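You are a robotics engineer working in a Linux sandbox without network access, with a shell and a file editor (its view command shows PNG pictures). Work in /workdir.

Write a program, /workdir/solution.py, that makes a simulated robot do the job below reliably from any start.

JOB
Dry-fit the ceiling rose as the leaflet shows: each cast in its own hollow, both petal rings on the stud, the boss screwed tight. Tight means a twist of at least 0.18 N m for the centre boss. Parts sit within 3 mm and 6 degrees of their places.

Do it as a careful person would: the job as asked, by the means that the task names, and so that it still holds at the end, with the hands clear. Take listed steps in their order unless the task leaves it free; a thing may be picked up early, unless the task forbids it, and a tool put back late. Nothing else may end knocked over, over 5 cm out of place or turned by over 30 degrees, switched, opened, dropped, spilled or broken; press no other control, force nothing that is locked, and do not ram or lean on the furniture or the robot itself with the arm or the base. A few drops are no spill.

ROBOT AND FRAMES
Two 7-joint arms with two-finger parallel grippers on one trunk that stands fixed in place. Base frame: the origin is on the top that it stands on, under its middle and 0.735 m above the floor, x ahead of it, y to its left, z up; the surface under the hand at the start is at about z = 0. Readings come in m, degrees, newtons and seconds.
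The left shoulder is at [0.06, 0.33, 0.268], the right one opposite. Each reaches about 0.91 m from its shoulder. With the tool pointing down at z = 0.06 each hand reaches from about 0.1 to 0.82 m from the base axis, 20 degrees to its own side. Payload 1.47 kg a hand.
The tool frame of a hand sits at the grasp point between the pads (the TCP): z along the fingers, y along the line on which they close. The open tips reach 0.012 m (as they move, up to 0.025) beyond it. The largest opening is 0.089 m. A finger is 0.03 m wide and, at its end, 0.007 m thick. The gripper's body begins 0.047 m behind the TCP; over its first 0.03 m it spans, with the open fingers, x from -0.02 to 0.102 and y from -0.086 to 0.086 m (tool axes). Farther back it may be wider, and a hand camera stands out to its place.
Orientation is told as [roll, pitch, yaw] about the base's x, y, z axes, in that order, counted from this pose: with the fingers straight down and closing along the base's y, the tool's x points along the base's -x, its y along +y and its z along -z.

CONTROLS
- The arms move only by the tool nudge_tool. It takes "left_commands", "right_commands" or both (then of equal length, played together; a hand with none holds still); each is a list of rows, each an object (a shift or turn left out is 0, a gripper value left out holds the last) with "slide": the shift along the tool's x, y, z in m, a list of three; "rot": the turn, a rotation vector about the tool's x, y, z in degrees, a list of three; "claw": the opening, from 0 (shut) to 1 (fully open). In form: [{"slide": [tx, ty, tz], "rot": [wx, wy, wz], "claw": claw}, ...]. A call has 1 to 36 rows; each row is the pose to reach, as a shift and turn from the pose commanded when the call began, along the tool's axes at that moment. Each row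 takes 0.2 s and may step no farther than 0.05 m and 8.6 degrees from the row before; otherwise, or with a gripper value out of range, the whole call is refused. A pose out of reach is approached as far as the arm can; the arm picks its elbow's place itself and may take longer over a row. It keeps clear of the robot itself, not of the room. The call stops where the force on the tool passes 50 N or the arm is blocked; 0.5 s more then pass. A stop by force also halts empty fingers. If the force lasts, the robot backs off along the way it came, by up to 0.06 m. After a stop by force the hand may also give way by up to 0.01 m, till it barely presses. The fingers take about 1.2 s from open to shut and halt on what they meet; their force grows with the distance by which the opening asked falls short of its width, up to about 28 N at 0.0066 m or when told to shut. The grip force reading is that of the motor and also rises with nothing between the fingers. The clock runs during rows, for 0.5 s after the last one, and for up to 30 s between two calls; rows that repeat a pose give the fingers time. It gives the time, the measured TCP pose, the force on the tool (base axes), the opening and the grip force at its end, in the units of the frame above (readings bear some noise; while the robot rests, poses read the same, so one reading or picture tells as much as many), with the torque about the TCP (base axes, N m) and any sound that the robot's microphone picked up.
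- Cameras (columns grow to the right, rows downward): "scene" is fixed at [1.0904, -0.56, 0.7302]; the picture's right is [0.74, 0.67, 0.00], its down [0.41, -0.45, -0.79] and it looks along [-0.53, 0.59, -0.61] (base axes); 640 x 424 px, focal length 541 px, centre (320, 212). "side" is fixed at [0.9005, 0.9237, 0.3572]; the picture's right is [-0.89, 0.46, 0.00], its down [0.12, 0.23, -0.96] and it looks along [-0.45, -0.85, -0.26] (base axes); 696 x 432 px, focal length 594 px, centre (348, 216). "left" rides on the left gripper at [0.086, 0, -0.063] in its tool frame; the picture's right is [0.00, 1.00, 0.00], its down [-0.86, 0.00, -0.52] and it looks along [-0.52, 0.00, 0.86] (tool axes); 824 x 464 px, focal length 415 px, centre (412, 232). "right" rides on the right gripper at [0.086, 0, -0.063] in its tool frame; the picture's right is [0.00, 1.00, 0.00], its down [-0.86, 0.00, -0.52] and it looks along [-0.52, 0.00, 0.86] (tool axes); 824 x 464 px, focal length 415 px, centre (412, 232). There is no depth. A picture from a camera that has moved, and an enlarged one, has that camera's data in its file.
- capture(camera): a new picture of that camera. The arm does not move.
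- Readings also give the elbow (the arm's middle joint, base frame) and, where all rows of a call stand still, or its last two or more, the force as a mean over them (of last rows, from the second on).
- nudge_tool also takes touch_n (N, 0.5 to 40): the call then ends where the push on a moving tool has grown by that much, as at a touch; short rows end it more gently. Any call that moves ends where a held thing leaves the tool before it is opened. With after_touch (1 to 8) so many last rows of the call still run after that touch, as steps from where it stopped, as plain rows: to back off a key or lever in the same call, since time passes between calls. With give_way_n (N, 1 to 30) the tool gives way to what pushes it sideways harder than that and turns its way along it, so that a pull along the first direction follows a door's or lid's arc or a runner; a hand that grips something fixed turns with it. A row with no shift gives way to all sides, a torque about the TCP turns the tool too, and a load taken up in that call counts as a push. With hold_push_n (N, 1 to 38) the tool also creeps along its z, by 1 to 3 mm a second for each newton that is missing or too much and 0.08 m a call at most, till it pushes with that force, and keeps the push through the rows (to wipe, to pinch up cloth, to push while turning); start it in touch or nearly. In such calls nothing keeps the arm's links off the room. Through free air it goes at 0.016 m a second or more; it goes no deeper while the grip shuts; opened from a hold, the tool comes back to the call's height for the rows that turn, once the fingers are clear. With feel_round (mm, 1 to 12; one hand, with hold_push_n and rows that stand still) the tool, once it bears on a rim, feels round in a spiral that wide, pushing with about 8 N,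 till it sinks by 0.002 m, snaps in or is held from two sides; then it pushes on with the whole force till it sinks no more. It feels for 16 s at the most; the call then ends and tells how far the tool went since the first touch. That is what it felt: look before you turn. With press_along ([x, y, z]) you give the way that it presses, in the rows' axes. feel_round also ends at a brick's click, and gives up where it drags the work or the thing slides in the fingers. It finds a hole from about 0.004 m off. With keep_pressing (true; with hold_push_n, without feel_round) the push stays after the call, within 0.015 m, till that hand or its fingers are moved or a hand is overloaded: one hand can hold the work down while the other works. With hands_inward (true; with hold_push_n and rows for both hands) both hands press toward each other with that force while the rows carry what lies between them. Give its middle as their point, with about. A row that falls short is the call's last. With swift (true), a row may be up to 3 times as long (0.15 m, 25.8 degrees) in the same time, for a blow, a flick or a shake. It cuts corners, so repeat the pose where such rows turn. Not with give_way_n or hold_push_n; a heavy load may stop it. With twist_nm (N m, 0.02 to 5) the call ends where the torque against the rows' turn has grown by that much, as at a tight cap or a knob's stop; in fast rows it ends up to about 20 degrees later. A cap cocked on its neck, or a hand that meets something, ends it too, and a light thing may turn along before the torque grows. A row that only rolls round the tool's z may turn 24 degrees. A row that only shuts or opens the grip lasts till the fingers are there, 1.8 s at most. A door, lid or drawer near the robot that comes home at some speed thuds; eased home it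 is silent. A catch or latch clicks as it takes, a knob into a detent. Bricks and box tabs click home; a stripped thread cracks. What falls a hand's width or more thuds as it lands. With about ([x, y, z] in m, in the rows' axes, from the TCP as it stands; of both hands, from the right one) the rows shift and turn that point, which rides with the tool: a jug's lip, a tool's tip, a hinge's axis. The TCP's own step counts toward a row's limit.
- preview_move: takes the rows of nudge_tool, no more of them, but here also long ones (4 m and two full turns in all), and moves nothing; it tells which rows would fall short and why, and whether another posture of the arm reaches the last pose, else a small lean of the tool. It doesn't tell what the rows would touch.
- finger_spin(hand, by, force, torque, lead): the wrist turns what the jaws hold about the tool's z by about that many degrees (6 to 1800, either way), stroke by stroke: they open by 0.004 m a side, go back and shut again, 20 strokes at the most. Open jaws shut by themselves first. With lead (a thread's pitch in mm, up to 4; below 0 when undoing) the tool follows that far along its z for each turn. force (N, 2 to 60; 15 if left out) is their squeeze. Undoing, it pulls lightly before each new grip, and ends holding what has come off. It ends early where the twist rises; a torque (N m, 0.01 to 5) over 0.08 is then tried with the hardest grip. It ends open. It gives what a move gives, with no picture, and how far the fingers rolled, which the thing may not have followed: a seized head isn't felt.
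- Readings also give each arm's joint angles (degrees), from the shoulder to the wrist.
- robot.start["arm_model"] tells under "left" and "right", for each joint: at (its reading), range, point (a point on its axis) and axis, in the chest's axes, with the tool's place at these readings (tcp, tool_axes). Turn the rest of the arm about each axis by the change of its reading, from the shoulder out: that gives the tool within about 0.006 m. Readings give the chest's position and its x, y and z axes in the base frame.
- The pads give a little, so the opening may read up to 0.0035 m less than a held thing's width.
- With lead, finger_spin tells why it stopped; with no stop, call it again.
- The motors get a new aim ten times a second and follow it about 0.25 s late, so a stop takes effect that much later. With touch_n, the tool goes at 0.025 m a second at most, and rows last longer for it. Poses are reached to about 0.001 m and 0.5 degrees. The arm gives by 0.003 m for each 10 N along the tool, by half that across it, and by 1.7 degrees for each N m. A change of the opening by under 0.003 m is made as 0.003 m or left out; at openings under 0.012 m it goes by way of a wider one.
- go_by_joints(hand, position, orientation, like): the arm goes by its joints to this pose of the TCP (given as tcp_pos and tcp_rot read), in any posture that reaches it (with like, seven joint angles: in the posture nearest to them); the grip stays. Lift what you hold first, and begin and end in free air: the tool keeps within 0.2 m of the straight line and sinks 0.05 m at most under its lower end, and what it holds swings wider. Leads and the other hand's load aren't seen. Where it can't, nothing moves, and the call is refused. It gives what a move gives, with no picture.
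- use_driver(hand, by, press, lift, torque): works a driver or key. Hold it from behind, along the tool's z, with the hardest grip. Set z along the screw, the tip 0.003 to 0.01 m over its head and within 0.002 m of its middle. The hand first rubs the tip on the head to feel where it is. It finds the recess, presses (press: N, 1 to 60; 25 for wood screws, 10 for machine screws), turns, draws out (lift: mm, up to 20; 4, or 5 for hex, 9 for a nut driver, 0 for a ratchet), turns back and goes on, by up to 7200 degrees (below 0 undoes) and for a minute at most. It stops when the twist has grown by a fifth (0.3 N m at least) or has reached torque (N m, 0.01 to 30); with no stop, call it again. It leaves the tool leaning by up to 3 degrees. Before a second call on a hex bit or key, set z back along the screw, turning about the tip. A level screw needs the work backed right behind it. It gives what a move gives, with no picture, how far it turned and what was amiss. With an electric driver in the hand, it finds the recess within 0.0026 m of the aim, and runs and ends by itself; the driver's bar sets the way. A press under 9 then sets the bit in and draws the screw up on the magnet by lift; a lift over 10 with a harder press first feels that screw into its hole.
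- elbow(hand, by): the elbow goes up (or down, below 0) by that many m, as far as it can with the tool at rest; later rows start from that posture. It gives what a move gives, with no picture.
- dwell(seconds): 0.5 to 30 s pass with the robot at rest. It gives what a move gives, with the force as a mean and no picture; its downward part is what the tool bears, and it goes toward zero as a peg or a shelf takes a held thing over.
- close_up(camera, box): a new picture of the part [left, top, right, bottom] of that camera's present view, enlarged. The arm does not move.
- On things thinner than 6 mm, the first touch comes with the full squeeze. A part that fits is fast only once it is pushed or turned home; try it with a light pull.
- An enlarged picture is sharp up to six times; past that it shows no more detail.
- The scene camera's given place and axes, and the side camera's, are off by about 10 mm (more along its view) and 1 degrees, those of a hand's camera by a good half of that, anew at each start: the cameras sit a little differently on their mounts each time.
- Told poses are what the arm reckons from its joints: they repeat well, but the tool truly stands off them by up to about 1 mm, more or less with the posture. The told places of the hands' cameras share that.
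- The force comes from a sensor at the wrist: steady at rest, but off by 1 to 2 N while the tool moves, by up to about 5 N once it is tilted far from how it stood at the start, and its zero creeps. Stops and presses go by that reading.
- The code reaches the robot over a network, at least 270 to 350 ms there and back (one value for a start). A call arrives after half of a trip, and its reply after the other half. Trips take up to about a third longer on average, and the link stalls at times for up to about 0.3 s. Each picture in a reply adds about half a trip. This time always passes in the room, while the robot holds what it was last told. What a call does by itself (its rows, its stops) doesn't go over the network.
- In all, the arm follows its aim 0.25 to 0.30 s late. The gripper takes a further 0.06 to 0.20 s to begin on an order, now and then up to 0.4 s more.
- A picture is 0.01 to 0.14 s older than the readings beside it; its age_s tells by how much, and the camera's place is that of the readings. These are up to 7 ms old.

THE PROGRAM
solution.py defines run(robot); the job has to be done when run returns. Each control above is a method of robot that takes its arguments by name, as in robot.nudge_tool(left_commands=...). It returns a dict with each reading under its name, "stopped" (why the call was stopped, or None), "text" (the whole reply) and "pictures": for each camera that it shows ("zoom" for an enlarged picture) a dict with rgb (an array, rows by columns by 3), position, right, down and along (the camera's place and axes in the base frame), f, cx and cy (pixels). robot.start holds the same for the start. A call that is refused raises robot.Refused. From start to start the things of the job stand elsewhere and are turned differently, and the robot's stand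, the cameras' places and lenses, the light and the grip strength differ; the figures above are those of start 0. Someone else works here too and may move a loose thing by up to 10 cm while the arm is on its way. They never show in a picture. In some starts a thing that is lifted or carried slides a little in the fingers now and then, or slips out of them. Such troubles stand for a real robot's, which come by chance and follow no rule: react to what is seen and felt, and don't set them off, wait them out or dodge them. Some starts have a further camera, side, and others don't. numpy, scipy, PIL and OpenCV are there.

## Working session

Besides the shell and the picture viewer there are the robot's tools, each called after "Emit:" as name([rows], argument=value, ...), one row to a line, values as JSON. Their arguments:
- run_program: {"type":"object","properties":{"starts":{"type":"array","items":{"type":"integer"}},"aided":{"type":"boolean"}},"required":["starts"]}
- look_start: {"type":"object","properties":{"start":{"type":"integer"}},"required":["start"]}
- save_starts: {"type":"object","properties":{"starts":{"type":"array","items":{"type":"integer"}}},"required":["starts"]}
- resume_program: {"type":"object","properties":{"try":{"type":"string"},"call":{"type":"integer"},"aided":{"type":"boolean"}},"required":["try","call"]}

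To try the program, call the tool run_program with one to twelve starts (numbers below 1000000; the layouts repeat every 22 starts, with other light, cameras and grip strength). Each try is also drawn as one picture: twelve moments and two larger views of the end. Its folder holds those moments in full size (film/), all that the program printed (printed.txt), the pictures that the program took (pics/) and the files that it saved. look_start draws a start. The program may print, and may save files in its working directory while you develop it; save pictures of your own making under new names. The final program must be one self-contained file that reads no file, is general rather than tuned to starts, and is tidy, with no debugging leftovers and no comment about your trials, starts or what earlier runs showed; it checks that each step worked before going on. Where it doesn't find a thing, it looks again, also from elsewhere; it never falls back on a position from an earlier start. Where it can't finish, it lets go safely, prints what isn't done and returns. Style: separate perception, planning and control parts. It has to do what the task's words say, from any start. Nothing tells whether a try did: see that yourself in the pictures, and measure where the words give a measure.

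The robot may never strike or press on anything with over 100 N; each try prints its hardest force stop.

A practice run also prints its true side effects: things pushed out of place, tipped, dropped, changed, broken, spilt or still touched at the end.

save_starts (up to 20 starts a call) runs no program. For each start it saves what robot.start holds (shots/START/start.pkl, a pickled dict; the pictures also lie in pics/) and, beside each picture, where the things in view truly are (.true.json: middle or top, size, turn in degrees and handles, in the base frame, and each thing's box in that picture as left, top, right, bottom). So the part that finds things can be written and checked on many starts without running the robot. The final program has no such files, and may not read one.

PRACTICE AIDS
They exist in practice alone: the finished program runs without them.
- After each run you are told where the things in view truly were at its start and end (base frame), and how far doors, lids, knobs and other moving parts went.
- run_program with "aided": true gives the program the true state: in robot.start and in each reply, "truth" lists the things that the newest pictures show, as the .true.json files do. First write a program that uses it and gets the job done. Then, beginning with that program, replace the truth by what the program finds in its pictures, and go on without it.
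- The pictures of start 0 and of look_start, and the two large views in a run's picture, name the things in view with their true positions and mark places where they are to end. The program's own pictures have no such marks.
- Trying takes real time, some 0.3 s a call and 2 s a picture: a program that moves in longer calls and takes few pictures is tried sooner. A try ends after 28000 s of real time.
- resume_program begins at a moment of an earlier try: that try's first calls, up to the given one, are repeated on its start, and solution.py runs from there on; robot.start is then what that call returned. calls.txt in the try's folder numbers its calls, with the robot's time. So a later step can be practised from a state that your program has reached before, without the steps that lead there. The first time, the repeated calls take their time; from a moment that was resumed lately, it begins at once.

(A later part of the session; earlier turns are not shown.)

```bash
cd /workdir; ls runs | tail -14; grep -n "REFUSED\|HITCH" runs/036_start43/log.txt | cut -c1-260 | head -30; echo; grep -n "REFUSED\|HITCH" runs/036_start54/log.txt | cut -c1-260 | head -30
```

```text
034_start44
035_start44
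036_start37
036_start39
036_start40
036_start43
036_start45
036_start47
036_start48
036_start49
036_start51
036_start53
036_start54
036_start66
309:[ 470] HITCH Hitch('the left arm found no way')
312:[ 489] HITCH Hitch('the left arm found no way')
315:[ 504] HITCH Hitch('the left arm found no way')
318:[ 520] HITCH Hitch('the left arm found no way')
321:[ 533] HITCH Hitch('the left arm found no way')
324:[ 551] HITCH Hitch('the left arm found no way')
327:[ 562] HITCH Hitch('the left arm found no way')
330:[ 575] HITCH Hitch('the left arm found no way')
333:[ 591] HITCH Hitch('the left arm found no way')
336:[ 604] HITCH Hitch('the left arm found no way')
339:[ 616] HITCH Hitch('the left arm found no way')
342:[ 629] HITCH Hitch('the left arm found no way')
345:[ 643] HITCH Hitch('the left arm found no way')
348:[ 656] HITCH Hitch('the left arm found no way')
351:[ 668] HITCH Hitch('the left arm found no way')

57:[ 253] HITCH Hitch('the broad leaf was not between the fingers')
286:[ 441] HITCH Hitch('the left arm found no way')
289:[ 465] HITCH Hitch('the left arm found no way')
292:[ 479] HITCH Hitch('the left arm found no way')
295:[ 497] HITCH Hitch('the left arm found no way')
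298:[ 509] HITCH Hitch('the left arm found no way')
301:[ 527] HITCH Hitch('the left arm found no way')
304:[ 538] HITCH Hitch('the left arm found no way')
307:[ 550] HITCH Hitch('the left arm found no way')
310:[ 565] HITCH Hitch('the left arm found no way')
313:[ 579] HITCH Hitch('the left arm found no way')
316:[ 592] HITCH Hitch('the left arm found no way')
319:[ 606] HITCH Hitch('the left arm found no way')
322:[ 619] HITCH Hitch('the left arm found no way')
325:[ 635] HITCH Hitch('the left arm found no way')
328:[ 647] HITCH Hitch('the left arm found no way')
331:[ 659] HITCH Hitch('the left arm found no way')
```

```bash
cd /workdir; cat src/g_paths.py
```

```text
# ======================================================================================
# Planning: clearance, paths and places to look from
# ======================================================================================

HAND_BOXES = np.array([[(-0.030, -0.052, -0.150), (0.030, 0.052, -0.045)],    # body
                       [(0.072, -0.018, -0.092), (0.109, 0.018, -0.051)],     # camera
                       [(0.030, -0.010, -0.150), (0.090, 0.010, -0.090)],     # its stick
                       [(-0.057, -0.020, -0.117), (-0.030, 0.020, -0.073)]])  # plug
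HAND_BALLS = np.array([(0, 0.025, -0.12, 0.045), (0, -0.025, -0.12, 0.045), (0, 0.05, -0.06, 0.04),
                       (0, -0.05, -0.06, 0.04), (0, 0.035, 0, 0.03), (0, -0.035, 0, 0.03),
                       (0.092, 0, -0.072, 0.025), (0.06, 0, -0.12, 0.025), (-0.03, 0, -0.095, 0.03)])
TRUNK_BALLS = np.array([(*centre, radius) for start, end, radius in (
    ((0, 0, 0.02), (0, 0, 0.08), 0.05), ((0.03, 0, 0.09), (-0.06, 0, 0.09), 0.035),
    ((-0.04, 0, 0.1), (-0.14, 0, 0.7), 0.025),
    ((0.06, 0.33, 0.02), (0.06, 0.33, 0.2), 0.065), ((0.06, -0.33, 0.02), (0.06, -0.33, 0.2), 0.065),
) for centre in rod_points(start, end, 0.05)])
ROOM = (-0.67, -0.72, -1), (1, 0.95, 2)  # in the mat's frame; walls may stand beyond the table's back and ends
STUD_POINTS = np.vstack([at_height(circle(3 * MM, 4), z) for z in np.linspace(0, STUD_HEIGHT, 7)])


def other_hand(hand):
    return HANDS[1 - HANDS.index(hand)]


def hand_boxes(opening):
    return np.vstack([finger_boxes(opening), HAND_BOXES])


def leaflet_distance(bench, points):
    """From the board, and from the stand behind it."""
    local = apply(inverse(bench.leaflet), points)
    length, half = LEAFLET_SIZE[0] / 2, LEAFLET_SIZE[1] / 2
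    board = box_distance(apply(inverse(LEAFLET_ON_FOOT), local), (-length, -half, -0.006), (length, half, 0))
    return np.minimum(board, box_distance(local, (-0.17, -half, 0), (-0.06, half, 0.1)))


def ball_gap(centres, radii, others):
    """The least gap between each of a stack of ball sets and a set of other balls."""
    squared = np.sum(centres ** 2, -1)[..., None] + np.sum(others[:, :3] ** 2, 1) - 2 * centres @ others[:, :3].T
    return (np.sqrt(squared.clip(0)) - others[:, 3] - radii[:, None]).min((-1, -2))


def body_balls(hand, joints):
    """Centres and radii of the balls that cover an arm and its hand."""
    centres = np.concatenate([arm_balls(hand, joints), apply(tool_pose(hand, joints), HAND_BALLS[:, :3])], -2)
    return centres, np.r_[ARM_BALLS[:, 3], HAND_BALLS[:, 3]]


def clutter(bench, parts):
    """Points on the stud and on these parts."""
    return np.vstack([apply(bench.plate, STUD_POINTS)] + [apply(part.pose, part.shape.shell) for part in parts])


def box_gap(tools, boxes, points, limit):
    """For each tool pose, the least distance of points from its boxes, up to a limit."""
    gaps = np.full(len(tools), limit)
    if len(points):
        low, high = boxes[:, 0].min(0) - limit, boxes[:, 1].max(0) + limit
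        for batch in np.array_split(np.arange(len(tools)), 1 + len(tools) * len(points) // 400000):
            local = apply(inverse(tools[batch]), points)
            rows, columns = np.nonzero(np.all((local > low) & (local < high), -1))
            near = box_distance(local[rows, columns][:, None], boxes[:, 0], boxes[:, 1]).min(1, initial=limit)
            np.minimum.at(gaps, batch[rows], near)
    return gaps


def ground_gap(bench, tools, points):
    """For each tool pose, the least height over the ground of points that ride with the tool."""
    places = apply(tools, points)
    return (places[..., 2] - bench.ground(places, 3 * MM)).min(-1)


def hand_gaps(bench, tools, opening, parts, limit=0.02):
    """For each tool pose, the hand's gaps to the ground, and to the parts and the leaflet."""
    boxes = hand_boxes(opening)
    corners = np.vstack([box_corners(*box) for box in boxes])
    rim = apply(bench.leaflet @ LEAFLET_ON_FOOT, LEAFLET.points)
    from_leaflet = np.minimum(leaflet_distance(bench, apply(tools, corners)).min(1),
                              box_gap(tools, boxes, rim, limit + bench.doubt)) - bench.doubt
    from_parts = box_gap(tools, boxes, clutter(bench, parts), limit)
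    return ground_gap(bench, tools, corners), np.minimum(from_parts, from_leaflet)


def travel(start, end):
    """About how long a move between postures takes, in degrees of the slowest joint."""
    return (np.abs(end - start) * [1, 1, 1, 1, 0.6, 0.6, 0.4]).max(-1)


class Reach:
    """Where one arm can go from its present joints while the other one stands still."""

    def __init__(self, bench, hand, joints, other_joints):
        self.bench, self.hand, self.joints = bench, hand, joints
        self.other = np.c_[body_balls(other_hand(hand), other_joints)]
        self.margin = 4 * MM + bench.doubt
        self.turning_range = self._turning_range()

    def _turning_range(self):
        """How far the first joint turns either way before the shoulder's hub meets the leaflet."""
        angles = np.arange(-168.0, 169, 2)
        hub = (ARM_BALLS[:, 4] == 1) & (ARM_BALLS[:, 2] < 0)
        centres = arm_balls(self.hand, np.outer(angles, np.eye(7)[0]))[:, hub]
        gaps = (leaflet_distance(self.bench, centres) - ARM_BALLS[hub, 3]).min(1)
        stretch = np.cumsum(gaps < 2 * MM)
        clear = np.flatnonzero(gaps >= 2 * MM)
        own = angles[stretch == stretch[clear[np.abs(angles[clear] - self.joints[0]).argmin()]]]
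        return own[0], own[-1]

    def arm_room(self, joints):
        """For a stack of postures, the room left over from the margins that the arm keeps."""
        centres, radii = body_balls(self.hand, joints)
        link = np.r_[ARM_BALLS[:, 4], [6] * len(HAND_BALLS)]
        arm, upper, outer, wrist = (link > 0) & (link < 6), link == 1, link >= 3, link >= 5
        # With the upper arm upright the robot holds its first joint only loosely.
        sway = 2 + 14 * np.exp(-np.abs(joints[:, 1]) / 7)
        swayed = [(centres[:, upper] - shoulder(self.hand)) @ turn(EZ, way * sway) + shoulder(self.hand) for way in (-1, 1)]
        leaflet = leaflet_distance(self.bench, np.hstack([centres[:, arm], *swayed]))
        itself = np.linalg.norm(centres[:, wrist, None] - centres[:, None, link <= 1], axis=-1)
        return np.min([
            (leaflet - np.r_[radii[arm], radii[upper], radii[upper]]).min(1) - self.margin,
            (centres[:, arm, 2] - radii[arm] - self.bench.ground(centres[:, arm], 0.05)).min(1) - 0.042,
            (-box_distance(apply(inverse(self.bench.mat), centres), *ROOM) - radii).min(1),
            ball_gap(centres[:, outer], radii[outer], TRUNK_BALLS) - 0.01,
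            ball_gap(centres, radii, self.other) - 0.04,
            (itself - radii[wrist, None] - radii[link <= 1]).min((1, 2)) - 0.02], 0)

    def postures(self, tools, swivels=(0, -15, -30, -45, 20, -60, 45, -75, 75)):
        """For a stack of tool poses, the joints with the least swivel that leave room,
        and for which of the poses there are any."""
        joints, found = np.zeros((len(tools), 7)), np.zeros(len(tools), bool)
        todo = np.arange(len(tools))
        for swivel in swivels:
            if not len(todo):
                break
            solution, solved = solve_joints(self.hand, tools[todo], swivel)
            clear = solved & (solution[:, 0] > self.turning_range[0]) & (solution[:, 0] < self.turning_range[1])
            if clear.any():
                clear[clear] = self.arm_room(solution[clear]) >= 0
            joints[todo[clear]], found[todo[clear]] = solution[clear], True
            todo = todo[~clear & (solved | (swivel != 0))]
        return joints, found

    def parked(self):
        """A posture high up at the arm's own side."""
        headings = SIDE[self.hand] * np.array([-25, -15, -40, -5, 10])
        places = shoulder(self.hand) + at_height(arc(0.33, headings), 0.17)
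        joints, found = self.postures(make_pose(places, turn(EZ, headings + 180) @ TOOL_DOWN))
        return joints[found][0] if found.any() else self.joints

    def viewpoints(self, targets, distances, leans):
        """Postures, and camera poses, from which the hand's camera looks at one of the targets.
        A lean is the camera's from the vertical; at 31 degrees the fingers point straight down."""
        choices = itertools.product(targets, distances, leans, range(0, 360, 20))
        target, distance, lean, yaw = map(np.array, zip(*choices))
        axes = turn(EZ, yaw) @ turn(EY, 31.17 - lean) @ TOOL_DOWN @ CAMERA_IN_TOOL[:3, :3]
        cameras = make_pose(target - distance[:, None] * axes[:, :, 2], axes)
        tools = cameras @ inverse(CAMERA_IN_TOOL)
        joints, found = self.postures(tools, (0, -30, -60, 30))
        if found.any():
            found[found] = np.min(hand_gaps(self.bench, tools[found], FULL_OPENING, self.bench.parts, 0.04), 0) > 0.03
        return joints[found], cameras[found]


class Router:
    """Finds an arm's way through free air, as postures to pass straight between."""

    def __init__(self, reach, opening, load=None):
        """A load is a part whose pose is given in the tool's frame."""
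        self.reach, self.hand, self.opening, self.load = reach, reach.hand, opening, load

    def room(self, joints):
        """Room to spare for the arm, for the hand and for its load, in each posture."""
        bench, tools = self.reach.bench, tool_pose(self.hand, joints)
        margin = 0.012 if self.load else 0.025
        rooms = [self.reach.arm_room(joints),
                 np.min(hand_gaps(bench, tools, self.opening, bench.parts, 0.03), 0) - margin]
        if self.load:
            shell = apply(self.load.pose, self.load.shape.shell)
            box = np.array([[self.load.shape.low, self.load.shape.high]])
            rooms.append(np.min([ground_gap(bench, tools, shell),
                                 box_gap(tools @ self.load.pose, box, clutter(bench, bench.parts), 0.03),
                                 leaflet_distance(bench, apply(tools, shell)).min(1) - bench.doubt], 0) - margin)
        return np.stack(rooms, 1)

    def passable(self, start, end):
        """Whether a straight move in the joints is clear, and of a kind that the robot accepts."""
        joints = np.linspace(start, end, 4 + int(np.abs(end - start) @ [0.6, 0.6, 0.3, 0.4, 0.2, 0.3, 0.15]))
        places = tool_pose(self.hand, joints)[:, :3, 3]
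        if places[:, 2].min() < places[[0, -1], 2].min() - 0.04:
            return False
        if np.linalg.norm(places - np.linspace(places[0], places[-1], len(places)), axis=1).max() > 0.17:
            return False
        room = self.room(joints)
        return np.all(room >= np.minimum(room[[0, -1]].min(0), 0) - 1.5 * MM)

    def waypoints(self, start, goal, wide):
        """Postures between and above the two ends; for a wide search also scattered ones."""
        shares = np.linspace(0, 1, 5)
        between = start + (goal - start) * shares[:, None]
        tools = tool_pose(self.hand, between)
        tools[:, 2, 3] = np.interp(shares, [0, 1], tools[[0, -1], 2, 3])
        points = []
        for rise, inward in itertools.product((0, 0.015, 0.035, 0.07, 0.14, 0.24, 0.34), (0, 0.07)[:1 + bool(self.load)]):
            shift = rise * EZ - inward * self.reach.bench.mat[:3, 0]
            joints, solved = solve_joints(self.hand, shifted(tools, shift), near=between)
            points += [joints[solved], between[~solved] + np.array([0, -1, 0, 0.3, 0, 0.5, 0]) * 130 * rise]
        points = np.vstack(points)
        if wide:
            scatter = np.random.default_rng(0).normal(size=(8, *points.shape)) * [15, 10, 15, 15, 15, 15, 50]
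            points = np.vstack([points, *(points + scatter)])
        points = points[np.all((points > JOINT_LOW) & (points < JOINT_HIGH), 1)]
        return points[self.room(points).min(1) >= 0] if len(points) else points

    def route(self, goal, barred=()):
        """The postures on the way to the goal, or None. A load is kept low and off the table's front edge,
        so that it can't fall far. Barred are pairs of postures between which the robot would not go."""
        start = self.reach.joints
        for wide in (False, True):
            nodes = np.vstack([start, goal, self.waypoints(start, goal, wide)])
            forward, _, heights = (inverse(self.reach.bench.mat) @ tool_pose(self.hand, nodes))[:, :3, 3].T
            risks = 8 * heights + 40 * (forward - 0.6 * MAT_SIZE[0] / 2).clip(0) if self.load else 0.3 * heights
            costs = (20 + travel(nodes[:, None], nodes)) * (1 + np.add.outer(risks, risks))
            for ends in barred:
                costs[np.ix_(*(np.abs(nodes - end).max(1) < 8 for end in ends))] = 0
            cleared = set()
            for _ in range(400):
                before = dijkstra(costs, indices=0, return_predecessors=True)[1]
                if before[1] < 0:
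                    break
                path = [1]
                while path[0]:
                    path.insert(0, before[path[0]])
                for leg in zip(path, path[1:]):
                    if leg not in cleared and not self.passable(*nodes[list(leg)]):
                        costs[leg] = 0
                        break
                    cleared.add(leg)
                else:
                    return nodes[path[1:]]
        return None


def in_sight(bench, cameras, points):
    """For each pose of a hand's camera, which points it shows well with the fingers open."""
    local = apply(inverse(cameras), points)
    across, down = np.abs(local[..., 0]) / local[..., 2], local[..., 1] / local[..., 2]
    seen = (local[..., 2] > 0) & (across < 0.88) & (np.abs(down) < 0.48) & ((down < 0.12) | (across < 0.33))
    to_eye = cameras[:, None, :3, 3] - points
    seen &= (angle_between(to_eye, EZ) < 48) & (np.linalg.norm(to_eye, axis=-1) < 0.52)
    for share in np.linspace(0.1, 0.9, 9):
        seen &= leaflet_distance(bench, points + share * to_eye) > 0.02
    return seen


def plate_views(reach, earlier):
    """Postures that show the whole plate; first those turned farthest from the earlier views."""
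    joints, cameras = reach.viewpoints([reach.bench.plate[:3, 3]], [0.34], [-10, 10, 31])
    merit = -0.1 * travel(reach.joints, joints) - 0.2 * np.abs(joints[:, 2])
    if earlier and len(joints):
        turns = [np.linalg.norm(rotation_vector(cameras[:, :3, :3] @ view.told[:3, :3].T), axis=1) for view in earlier]
        merit += np.degrees(np.min(turns, 0)).clip(0, 95)
    return joints[np.argsort(-merit)]


def leaflet_views(reach):
    """Postures from which the camera faces the leaflet, the squarest first."""
    board = reach.bench.leaflet @ LEAFLET_ON_FOOT
    joints, cameras = reach.viewpoints([board[:3, 3] + 0.03 * EZ], [0.40, 0.46], [31, 45])
    return joints[np.argsort(angle_between(-cameras[:, :3, 2], board[:3, 2]) + 0.1 * travel(reach.joints, joints))]


def spot_views(reach, place, earlier):
    """Postures that show a place from near, first those that add most to the earlier views."""
    joints, cameras = reach.viewpoints([place], [0.26, 0.33], [-20, 0, 15, 31])
    to_eye = cameras[:, :3, 3] - place
    merit = -0.1 * travel(reach.joints, joints) - 0.2 * np.abs(joints[:, 2]) - 100 * np.linalg.norm(to_eye, axis=1)
    for view in earlier:
        merit += angle_between(to_eye, view.eye - place).clip(0, 40)
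    order = np.argsort(-merit)
    return joints[order[in_sight(reach.bench, cameras[order], place[None])[:, 0]]]


def survey_points(bench, border):
    """Where loose parts may lie: on the mat and within a border round it, as far as the table goes."""
    x, y = (np.linspace(-half, half, int(half / 0.02)) for half in MAT_SIZE / 2 + border)
    points = apply(bench.mat, np.array(list(itertools.product(x[x < MAT_SIZE[0] / 2 + 0.065], y, [0.01]))))
    return points[leaflet_distance(bench, points) > 0.03]


def plan_survey(reaches, points, cameras_so_far=()):
    """Hands and postures that show each point from two places, besides the cameras so far."""
    targets = points[::max(1, len(points) // 30)]
    options = [reach.viewpoints(targets, [0.33], [-20, 0, 20]) for reach in reaches]
    hands = [reach.hand for reach, (joints, _) in zip(reaches, options) for _ in joints]
    joints, cameras = (np.vstack(column) for column in zip(*options))
    cameras = np.vstack([cameras, np.reshape(cameras_so_far, (-1, 4, 4))])
    seen, to_eye = in_sight(reaches[0].bench, cameras, points), unit(cameras[:, None, :3, 3] - points)
    worth = seen * to_eye[..., 2] ** 2
    wanted, chosen = np.full(len(points), 2.0), []

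    def take(k):
        wanted[seen[k]] -= 1
        worth[:, seen[k]] *= angle_between(to_eye[:, seen[k]], to_eye[k, seen[k]]) > 18

    for k in range(len(joints), len(cameras)):
        take(k)
    while len(joints) and len(chosen) < 12:
        gains = (worth[:len(joints)] @ wanted.clip(0)) * (1 - np.abs(joints) @ [0, 0, 0.002, 0, 0, 0, 0.0007])
        if gains.max() < 0.4 + 0.006 * len(points):
            break
        chosen.append(gains.argmax())
        take(chosen[-1])
    order = [reach.hand for reach in reaches]
    return sorted(((hands[k], joints[k]) for k in chosen), key=lambda look: (order.index(look[0]), look[1][6]))
```

```bash
cd /workdir; cat src/k_job.py
```

```text
# ======================================================================================
# The job
# ======================================================================================

TIGHT = 0.26  # N m, with a margin over the 0.18 that the boss needs
STROKE = 150
STUD_SEARCH = at_height(np.vstack([(0, 0), circle(1.6 * MM, 6), circle(3.1 * MM, 11)]), 0)


@dataclass
class Load:
    """A part in a hand, with its pose in the tool's frame."""
    hand: str
    part: Part
    width: float


class Job:
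    def __init__(self, robot):
        self.hands = Hands(robot)
        self.bench = None
        self.active = None
        self.load = None
        self.unchecked = None
        self.failed_grips, self.refitted = [], []
        self.searches = 0
        self.surveyed = self.tight = self.inspected = False

    def reach(self, hand):
        """What the arm can do once the other one, if it is at work, has made way."""
        bench, other = self.bench, other_hand(hand)
        other_joints = self.hands.joints(other)
        if self.active == other:
            other_joints = Reach(bench, other, other_joints, self.hands.joints(hand)).parked()
        if self.load and self.load.hand == other:
            bench = replace(bench, parts=[*bench.parts, self.carried()])
        return Reach(bench, hand, self.hands.joints(hand), other_joints)

    def carried(self):
        """The load where it is now."""
        return Part(self.load.part.shape, self.hands.tool(self.load.hand) @ self.load.part.pose)

    def go(self, hand, goal):
        """Bring an arm to a posture through free air."""
        if self.active == other_hand(hand):
            self.go(self.active, self.reach(self.active).parked())
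        self.active, barred = hand, []
        held = self.load.part if self.load and self.load.hand == hand else None
        for _ in range(4):
            path = Router(self.reach(hand), self.hands.opening(hand), held).route(goal, barred)
            if path is None:
                break
            for joints in path:
                start = self.hands.joints(hand)
                try:
                    stop = self.hands.go(hand, joints)
                except Hitch:
                    barred.append((start, joints))
                    break
                self.check_load()
                if stop:
                    raise Hitch(f"the {hand} arm was stopped: {stop}")
            else:
                return
        raise Hitch(f"the {hand} arm found no way")

    def look_from(self, hand, postures):
        """A view from the first of these postures that the arm gets to, or None."""
        for joints in postures[:3]:
            try:
                self.go(hand, joints)
                return self.hands.look(hand)
            except Hitch:
                continue
        return None

    def views_from(self, postures, count):
        """So many views, each from the best of the postures after the views before it; by either hand."""
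        views = []
        for hand in (self.active, other_hand(self.active)):
            while len(views) < count and (view := self.look_from(hand, postures(self.reach(hand), views))):
                views.append(view)
        return views

    def calibrate(self, hand):
        """Learn the hand camera's true mount, and the plate's place, from views of the plate."""
        tried, sights = [], []
        while len(sights) < 4 and len(tried) < 8:
            view = self.look_from(hand, plate_views(self.reach(hand), tried))
            if view is None:
                break
            tried.append(view)
            fit = find_plate(view, self.bench.plate, 0.06)
            if fit is not None:
                sights.append((view, fit))
        if len(sights) < 3:
            raise Hitch(f"the {hand} camera did not get to see the plate")
        self.hands.mount_error[hand], self.bench.plate = calibrate_camera(sights)
        for view in tried:
            view.pose = view.told @ self.hands.mount_error[hand]
        return tried

    def first_look(self):
        """The bench roughly, and the view, from the first camera that shows the plate."""
        for camera in ("scene", "scene", "side", *HANDS):
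            with contextlib.suppress(Hitch):
                view = self.hands.look(camera)
                if bench := first_impression(view):
                    return bench, view
        raise Hitch("the plate is not to be seen")

    def get_bearings(self):
        """Find the fixtures, calibrate both hands' cameras and list the parts."""
        bench, overview = self.first_look()
        self.bench, rough_plate = bench, bench.plate
        first = min(HANDS, key=lambda hand: np.linalg.norm(self.hands.tool(hand)[:2, 3] - bench.plate[:2, 3]))
        views = self.calibrate(first)
        correction = bench.plate @ inverse(rough_plate)
        overview.pose, bench.leaflet = correction @ overview.pose, correction @ bench.leaflet
        bench.mat, bench.doubt = find_mat(views, bench.plate), 0.02
        facing = self.look_from(first, leaflet_views(self.reach(first)))
        bench.leaflet = find_leaflet([*views, facing or overview], bench.mat)
        bench.doubt = 0.003
        self.survey(0.06, views + self.calibrate(other_hand(first)))
        self.surveyed = True

    def survey(self, border, views=()):
        """Look over the mat and a border round it, and list the loose parts anew.
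        While some are missing, look closer at the white spots that remain."""
        bench, views = self.bench, list(views)
        reaches = [self.reach(self.active), self.reach(other_hand(self.active))]
        for hand, joints in plan_survey(reaches, survey_points(bench, border), [view.pose for view in views]):
            views += filter(None, [self.look_from(hand, [joints])])
        bench.mat = find_mat(views, bench.plate)
        bench.parts = [part for part in bench.parts if bench.over_plate(part.middle)]
        spots = [spot for spot in notice_parts(bench, views) if not bench.over_plate(spot.place)]
        for _ in range(5):
            left_over = unexplained(bench, spots)
            log('SURVEY', len(bench.trusted()), len(bench.parts), [(spot.place[:2].round(2).tolist(), round(float(spot.sharpness), 2)) for spot in left_over[:3]])
            if not left_over or len(bench.trusted()) == PART_COUNT:
                break
            place = left_over[0].place
            self.look_round(place)
            spots = [spot for spot in spots if np.linalg.norm(spot.place - place) > 0.03]

    def inspect_plate(self):
        return review_plate(self.bench, self.views_from(plate_views, 3), self.tight)

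    def check_casts(self, shape):
        """Before going on to the next kind, see that each cast of this one lies flat in its hollow.
        One that doesn't counts as loose again, so it will be fitted anew."""
        views = self.inspect_plate()
        self.unchecked = None
        for part in self.bench.seated():
            if part.shape is shape and not shape.is_round and self.refitted.count((shape, part.seat)) < 2:
                if (pose := cocked(part, views)) is not None:
                    print(f"A {shape.name} rests on the rim of its hollow.")
                    self.refitted.append((shape, part.seat))
                    part.pose, part.seat = pose, None

    def look_round(self, place):
        """Look at a place from several sides, and list the parts there anew."""
        bench = self.bench
        self.hands.set_opening(self.active, FULL_OPENING)
        if bench.over_plate(place):
            self.inspect_plate()
        else:
            views = self.views_from(lambda reach, earlier: spot_views(reach, place, earlier), 2)
            bench.parts = [part for part in bench.parts
                           if part.seat is not None or np.linalg.norm(part.middle - place) > 0.03]
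            notice_parts(bench, views)
            if stray := find_stray(bench, views, place):
                bench.parts.append(stray)

    def search(self, shape):
        """Look again for a kind of part that is missing or seems out of reach, each time more widely."""
        self.searches += 1
        log('SEARCH', shape.name, self.searches)
        if self.searches % 2:
            for part in self.bench.loose(shape):
                if part.score < 0.6 or not self.bench.lacks(shape):
                    self.look_round(part.middle)
            self.inspect_plate()
        else:
            self.survey(min(0.04 * self.searches, 0.24))

    def choose(self, shape, view):
        """A part of this kind, and how to pick it and where to take it; first of all one in the view."""
        bench = self.bench

        def rank(part):
            failures = sum(np.linalg.norm(tool[:3, 3] - part.middle) < 0.04 for tool in self.failed_grips)
            belief = part.score * odds_of(part.pose) ** 3
            return part.sighting is not view, failures > 1, not bench.over_plate(part.middle), -belief

        parts = sorted(bench.loose(shape), key=rank)[:len(bench.free_seats(shape)) + self.searches // 2]
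        transfers = Transfers(bench, [self.reach(hand) for hand in HANDS], self.failed_grips)
        for planner, part in itertools.product((transfers.to_seat, transfers.to_mat, transfers.to_other_hand), parts):
            if plan := planner(part):
                return part, *plan
        return None

    def line_up(self, shape):
        """Bring a hand over a part, till the plan from a close look at it begins where the hand is.
        Return that plan, or None if a part is missing or out of reach."""
        hands, bench, view = self.hands, self.bench, None
        for _ in range(8):
            if bench.lacks(shape) or not (plan := self.choose(shape, view)):
                break
            part, pick, drop = plan
            log('PLAN', shape.name, part.middle, 'tilt %.0f sc %.2f' % (tilt_of(part.pose), part.score), pick.hand, 'tilts %.0f %.0f' % (tool_tilt(pick.tool(part)), tool_tilt(drop.pose @ pick.grip)), 'seat', drop.seat, 'open %.3f' % pick.opening)
            hands.set_opening(pick.hand, pick.opening)
            if part.sighting is view and close_poses(backed(pick.tool(part), APPROACH), hands.tool(pick.hand), 0.012, 9):
                return part, pick, drop
            self.go(pick.hand, pick.joints)
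            view = hands.look(pick.hand)
            seen = refit(bench, part, [view])
            log('SEEN', seen.middle - part.middle, 'tilt %.1f sc %.2f' % (tilt_of(seen.pose), seen.score)); mark(view, seen)
            bench.parts = bench.others(part) + [seen] * bool(seen.score > 0.5)
            notice_parts(bench, [view])
            if not any(other.sighting is view for other in bench.loose(shape)):
                self.look_round(part.middle)
        return None

    def grasp(self, part, pick):
        """Come in along the fingers and close them on the part."""
        hands, hand, tool = self.hands, pick.hand, pick.tool(part)
        self.failed_grips.append(tool)
        start = backed(tool, APPROACH)
        stop = hands.move(hand, [start, tool], touch_n=5)
        view = hands.look(hand)
        expected = Part(part.shape, inverse(view.tool) @ part.pose)
        seen = sight_held(expected, view, (2, 2, 0.3, 1, 1, 4))
        log('BETWEEN', tw(expected.pose, seen.pose), 'sc %.2f' % seen.score, 'arrival', view.tool[:3, 3] - tool[:3, 3]); mark(None, Part(part.shape, view.tool @ seen.pose))
        if stop or seen.score < 0.45 or np.linalg.norm(seen.middle - expected.middle) > 3.5 * MM:
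            hands.move(hand, [start])
            raise Hitch(f"the {part.shape.name} was not between the fingers", part.middle)
        hands.shut(hand)
        if not hands.holds(hand, pick.width):
            hands.set_opening(hand, pick.opening)
            hands.move(hand, [start])
            raise Hitch(f"the fingers missed the {part.shape.name}", part.middle)
        self.bench.parts = self.bench.others(part)
        self.failed_grips.pop()
        # The closing fingers centre the part and square it.
        held = Part(part.shape, inverse(pick.grip))
        offset = apply(inverse(view.tool) @ tool, held.middle[None])[0] - held.middle
        self.load = Load(hand, Part(part.shape, shifted(held.pose, offset * (1, 0, 1))), pick.width)

    def pick_up(self, part, pick):
        self.grasp(part, pick)
        stop = self.hands.shift(pick.hand, LIFT * EZ, touch_n=15)
        self.check_load()
        if stop:
            self.hands.move(pick.hand, [pick.tool(part)])
            self.let_go()
            raise Hitch(f"the {part.shape.name} would not come up", part.middle)

    def check_load(self):
        load = self.load
        if load and not self.hands.holds(load.hand, load.width):
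            self.load = None
            raise Hitch(f"the {load.part.shape.name} slipped out of the fingers", self.hands.tool(load.hand)[:3, 3])

    def withdraw(self, load):
        self.hands.set_opening(load.hand, load.width + RELEASE_SPARE)
        self.hands.move(load.hand, [backed(self.hands.aim(load.hand), APPROACH)])

    def let_go(self):
        load, self.load = self.load, None
        self.withdraw(load)

    def sight_load(self):
        """Learn how the load lies in the fingers; return the view."""
        view = self.hands.look(self.load.hand)
        held = sight_held(self.load.part, view)
        log('HOVER held', tw(self.load.part.pose, held.pose), '%.2f' % held.score); mark(view, Part(held.shape, view.tool @ held.pose))
        if held.score < 0.4:
            raise Hitch(f"the {held.shape.name} has slid in the fingers")
        self.load.part = held
        return view

    def hand_over(self, drop):
        """Turn the load right side up: hold it out, take it with the other hand and set it down."""
        hands, given = self.hands, self.load
        self.go(given.hand, drop.joints)
        self.sight_load()
        self.active = drop.take.hand
        hands.set_opening(drop.take.hand, drop.take.opening)
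        self.go(drop.take.hand, drop.take.joints)
        self.grasp(self.carried(), drop.take)
        self.withdraw(given)
        self.active = given.hand
        self.put_aside()

    def put_on_mat(self, drop):
        hands, hand, held = self.hands, self.load.hand, self.load.part
        self.go(hand, drop.joints)
        goal = drop.pose @ inverse(held.pose)
        hands.move(hand, [shifted(goal, 12 * MM * EZ)], touch_n=4) or hands.move(hand, [goal], MM, touch_n=4)
        self.let_go()
        self.look_round(apply(drop.pose, held.shape.middle[None])[0])

    def aim(self, drop):
        """The tool's pose that seats its load, from a look at both load and plate."""
        bench = self.bench
        plate = sight_plate(bench, self.sight_load(), [self.carried()])
        log('HOVER plate', None if plate is None else tw(bench.plate, plate))
        if plate is None:
            raise Hitch("the plate is not where it was", bench.plate[:3, 3])
        goal = plate @ inverse(bench.plate) @ drop.pose @ inverse(self.load.part.pose)
        drop.pose = levelled(plate, PLATE_TOP) @ inverse(bench.plate) @ drop.pose
        bench.move_plate(plate)
        return goal

    def lower_into_seat(self, drop):
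        """Bring the load down into its hollow or onto the stud, if need be by feel."""
        hands, hand, shape = self.hands, self.load.hand, self.load.part.shape
        self.go(hand, drop.joints)
        goal, entry = self.aim(drop), entry_depth(shape)
        goal = INJECT(goal)

        def short():
            self.check_load()
            return hands.tool(hand)[2, 3] - goal[2, 3]

        for offset in STUD_SEARCH if on_stud(shape) else STUD_SEARCH[:1]:
            raised = shifted(hands.aim(hand), max(0, entry + 3 * MM - short()) * EZ)
            hands.move(hand, [raised, shifted(goal, offset + (entry + 3 * MM) * EZ)])
            hands.move(hand, [shifted(goal, offset - 3 * MM * EZ)], max(MM, entry / 25), touch_n=7 if on_stud(shape) else 4)
            log('DOWN short %.1f' % (short() * 1000), 'lateral', (hands.tool(hand)[:3, 3] - goal[:3, 3]) @ goal[:3, :2] * 1000)
            if short() < entry - 2.5 * MM:
                break
        for radius in (0.8 * MM, 1.5 * MM, 2.2 * MM):
            if 2 * MM < short() < entry + 2.5 * MM:
                hands.rub_round(hand, radius)
                log('FELT short %.1f' % (short() * 1000), 'lateral', (hands.tool(hand)[:3, 3] - goal[:3, 3]) @ goal[:3, :2] * 1000)
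        if short() > 3.5 * MM:
            raise Hitch(f"the {shape.name} would not go home")

    def seen_home(self, part):
        """Whether the hand's camera, over a part that it has just left, shows it in its seat."""
        views = tied_to_plate(self.bench, [self.hands.look(self.active)], [part])
        return bool(views) and sits_home(self.bench, part, views, in_shade=True)

    def put_in_seat(self, drop):
        shape = self.load.part.shape
        self.lower_into_seat(drop)
        self.let_go()
        part = Part(shape, drop.pose, seat=drop.seat)
        if not self.seen_home(part):
            raise Hitch(f"the {shape.name} is not seen in its seat", part.middle)
        self.bench.parts.append(part)
        self.unchecked = None if on_stud(shape) else shape

    def tighten(self):
        """Screw the boss down in strokes that keep the wrist near the middle of its range."""
        hands, bench = self.hands, self.bench
        boss = next(part for part in bench.seated() if part.shape is BOSS)
        postures = {hand: screwing_posture(self.reach(hand), boss.pose) for hand in (self.active, other_hand(self.active))}
        hand = max(postures, key=lambda hand: postures[hand][1])
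        self.go(hand, postures[hand][0])
        hands.set_opening(hand, 2 * BOSS.high[0] + 16 * MM)
        plate = sight_plate(bench, hands.look(hand))
        if plate is None:
            raise Hitch("the plate is not where it was", bench.plate[:3, 3])
        offset = (plate @ inverse(bench.plate) @ boss.pose)[:3, 3] - boss.pose[:3, 3]
        bench.move_plate(plate)

        def round_boss():
            return shifted(screwing_pose(boss.pose, yaw_of(hands.aim(hand)) + 180), offset[2] * EZ)

        stop = hands.move(hand, [backed(round_boss(), APPROACH), round_boss()], touch_n=5)
        lowest = bench.seat_pose(BOSS, 0)[2, 3] - THREAD_TURNS * THREAD_PITCH
        for _ in range(2 * THREAD_TURNS * 360 // STROKE):
            if stop:
                break
            hands.wind_back(hand, STROKE / 2)
            hands.move(hand, [round_boss()])
            degrees, stop = hands.spin(hand, STROKE, TIGHT)
            boss.pose[2, 3] = max(boss.pose[2, 3] - degrees / 360 * THREAD_PITCH, lowest)
            log('SPIN', degrees, stop)
        hands.move(hand, [backed(hands.aim(hand), APPROACH)])
        if not stop or "torque" not in stop:
            raise Hitch("the boss would not get tight", boss.middle)
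        boss.pose[2, 3] = lowest
        if not self.seen_home(boss):
            raise Hitch("the boss is not seen down on the rings", boss.middle)
        self.tight = True

    def transfer(self, part, pick, drop):
        self.pick_up(part, pick)
        if drop.take:
            self.hand_over(drop)
        elif drop.seat is None:
            self.put_on_mat(drop)
        else:
            self.put_in_seat(drop)

    def put_aside(self):
        """Raise the load and set it down on a free place of the mat."""
        hands, hand, held = self.hands, self.load.hand, self.load.part
        hands.shift(hand, max(0, 0.075 - hands.tool(hand)[2, 3]) * EZ)
        grip = Grips(inverse(held.pose)[None], np.array([self.load.width]), np.zeros(1))
        for way in (UPRIGHT, AS_IT_LIES):
            for _, drop, _ in Transfers(self.bench, []).rests(self.reach(hand), self.carried(), grip, self.bench.parts, way):
                return self.put_on_mat(drop)
        raise Hitch(f"no place to put the {held.shape.name} down")

    def recover(self, hitch):
        self.check_load()
        if self.load:
            self.put_aside()
        if hitch.place is not None:
            self.look_round(hitch.place * (1, 1, 0) + 0.02 * EZ)

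    def take_step(self):
        """Do the next thing that is to be done."""
        if not self.surveyed:
            self.get_bearings()
        elif self.unchecked not in (None, self.bench.next_shape()):
            self.check_casts(self.unchecked)
        elif shape := self.bench.next_shape():
            if plan := self.line_up(shape):
                self.transfer(*plan)
            else:
                self.search(shape)
        elif not self.tight:
            self.tighten()
        else:
            self.inspect_plate()
            self.inspected = self.bench.next_shape() is None

    def left_to_do(self):
        if not self.surveyed:
            return ["the plate and the parts were not found"]
        undone = [f"{len(seats)} x {shape.name} not in place" for shape in SEATS if (seats := self.bench.free_seats(shape))]
        undone += ["the boss is not tight"] * (not self.tight)
        return undone or ["the last look at the rose"] * (not self.inspected)

    def assemble(self):
        """Work through the steps, for as long as they get on."""
        hitch, most_seated, tries = None, 0, 0
        while self.left_to_do() and tries < 16:
            try:
                if hitch:
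                    self.recover(hitch)
                hitch = None
                if self.surveyed: checkpoint(self)
                self.take_step()
            except (Hitch, ValueError, cv2.error) as trouble:  # the last two where a fit has nothing to work on
                print(f"Hitch: {trouble}")
                log('HITCH', repr(trouble))
                hitch = trouble if isinstance(trouble, Hitch) else Hitch(trouble)
            tries += 1
            if self.surveyed and len(self.bench.seated()) > most_seated:
                most_seated, tries, self.searches = len(self.bench.seated()), 0, 0

    def finish(self):
        """Let go of any load where it is borne, and take the hands clear."""
        with contextlib.suppress(Hitch):
            self.check_load()
            if self.load:
                self.put_aside()
        with contextlib.suppress(Hitch):
            if self.load:
                self.hands.shift(self.load.hand, -self.hands.tool(self.load.hand)[2, 3] * EZ, touch_n=4)
                self.let_go()
            if self.active:
                self.go(self.active, self.reach(self.active).parked())


def run(robot):
    job = Job(robot)
    job.assemble()
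    job.finish()
    undone = job.left_to_do()
    print("Not done: " + "; ".join(undone) if undone else "Done: the rose is fitted and the boss is tight.")
```

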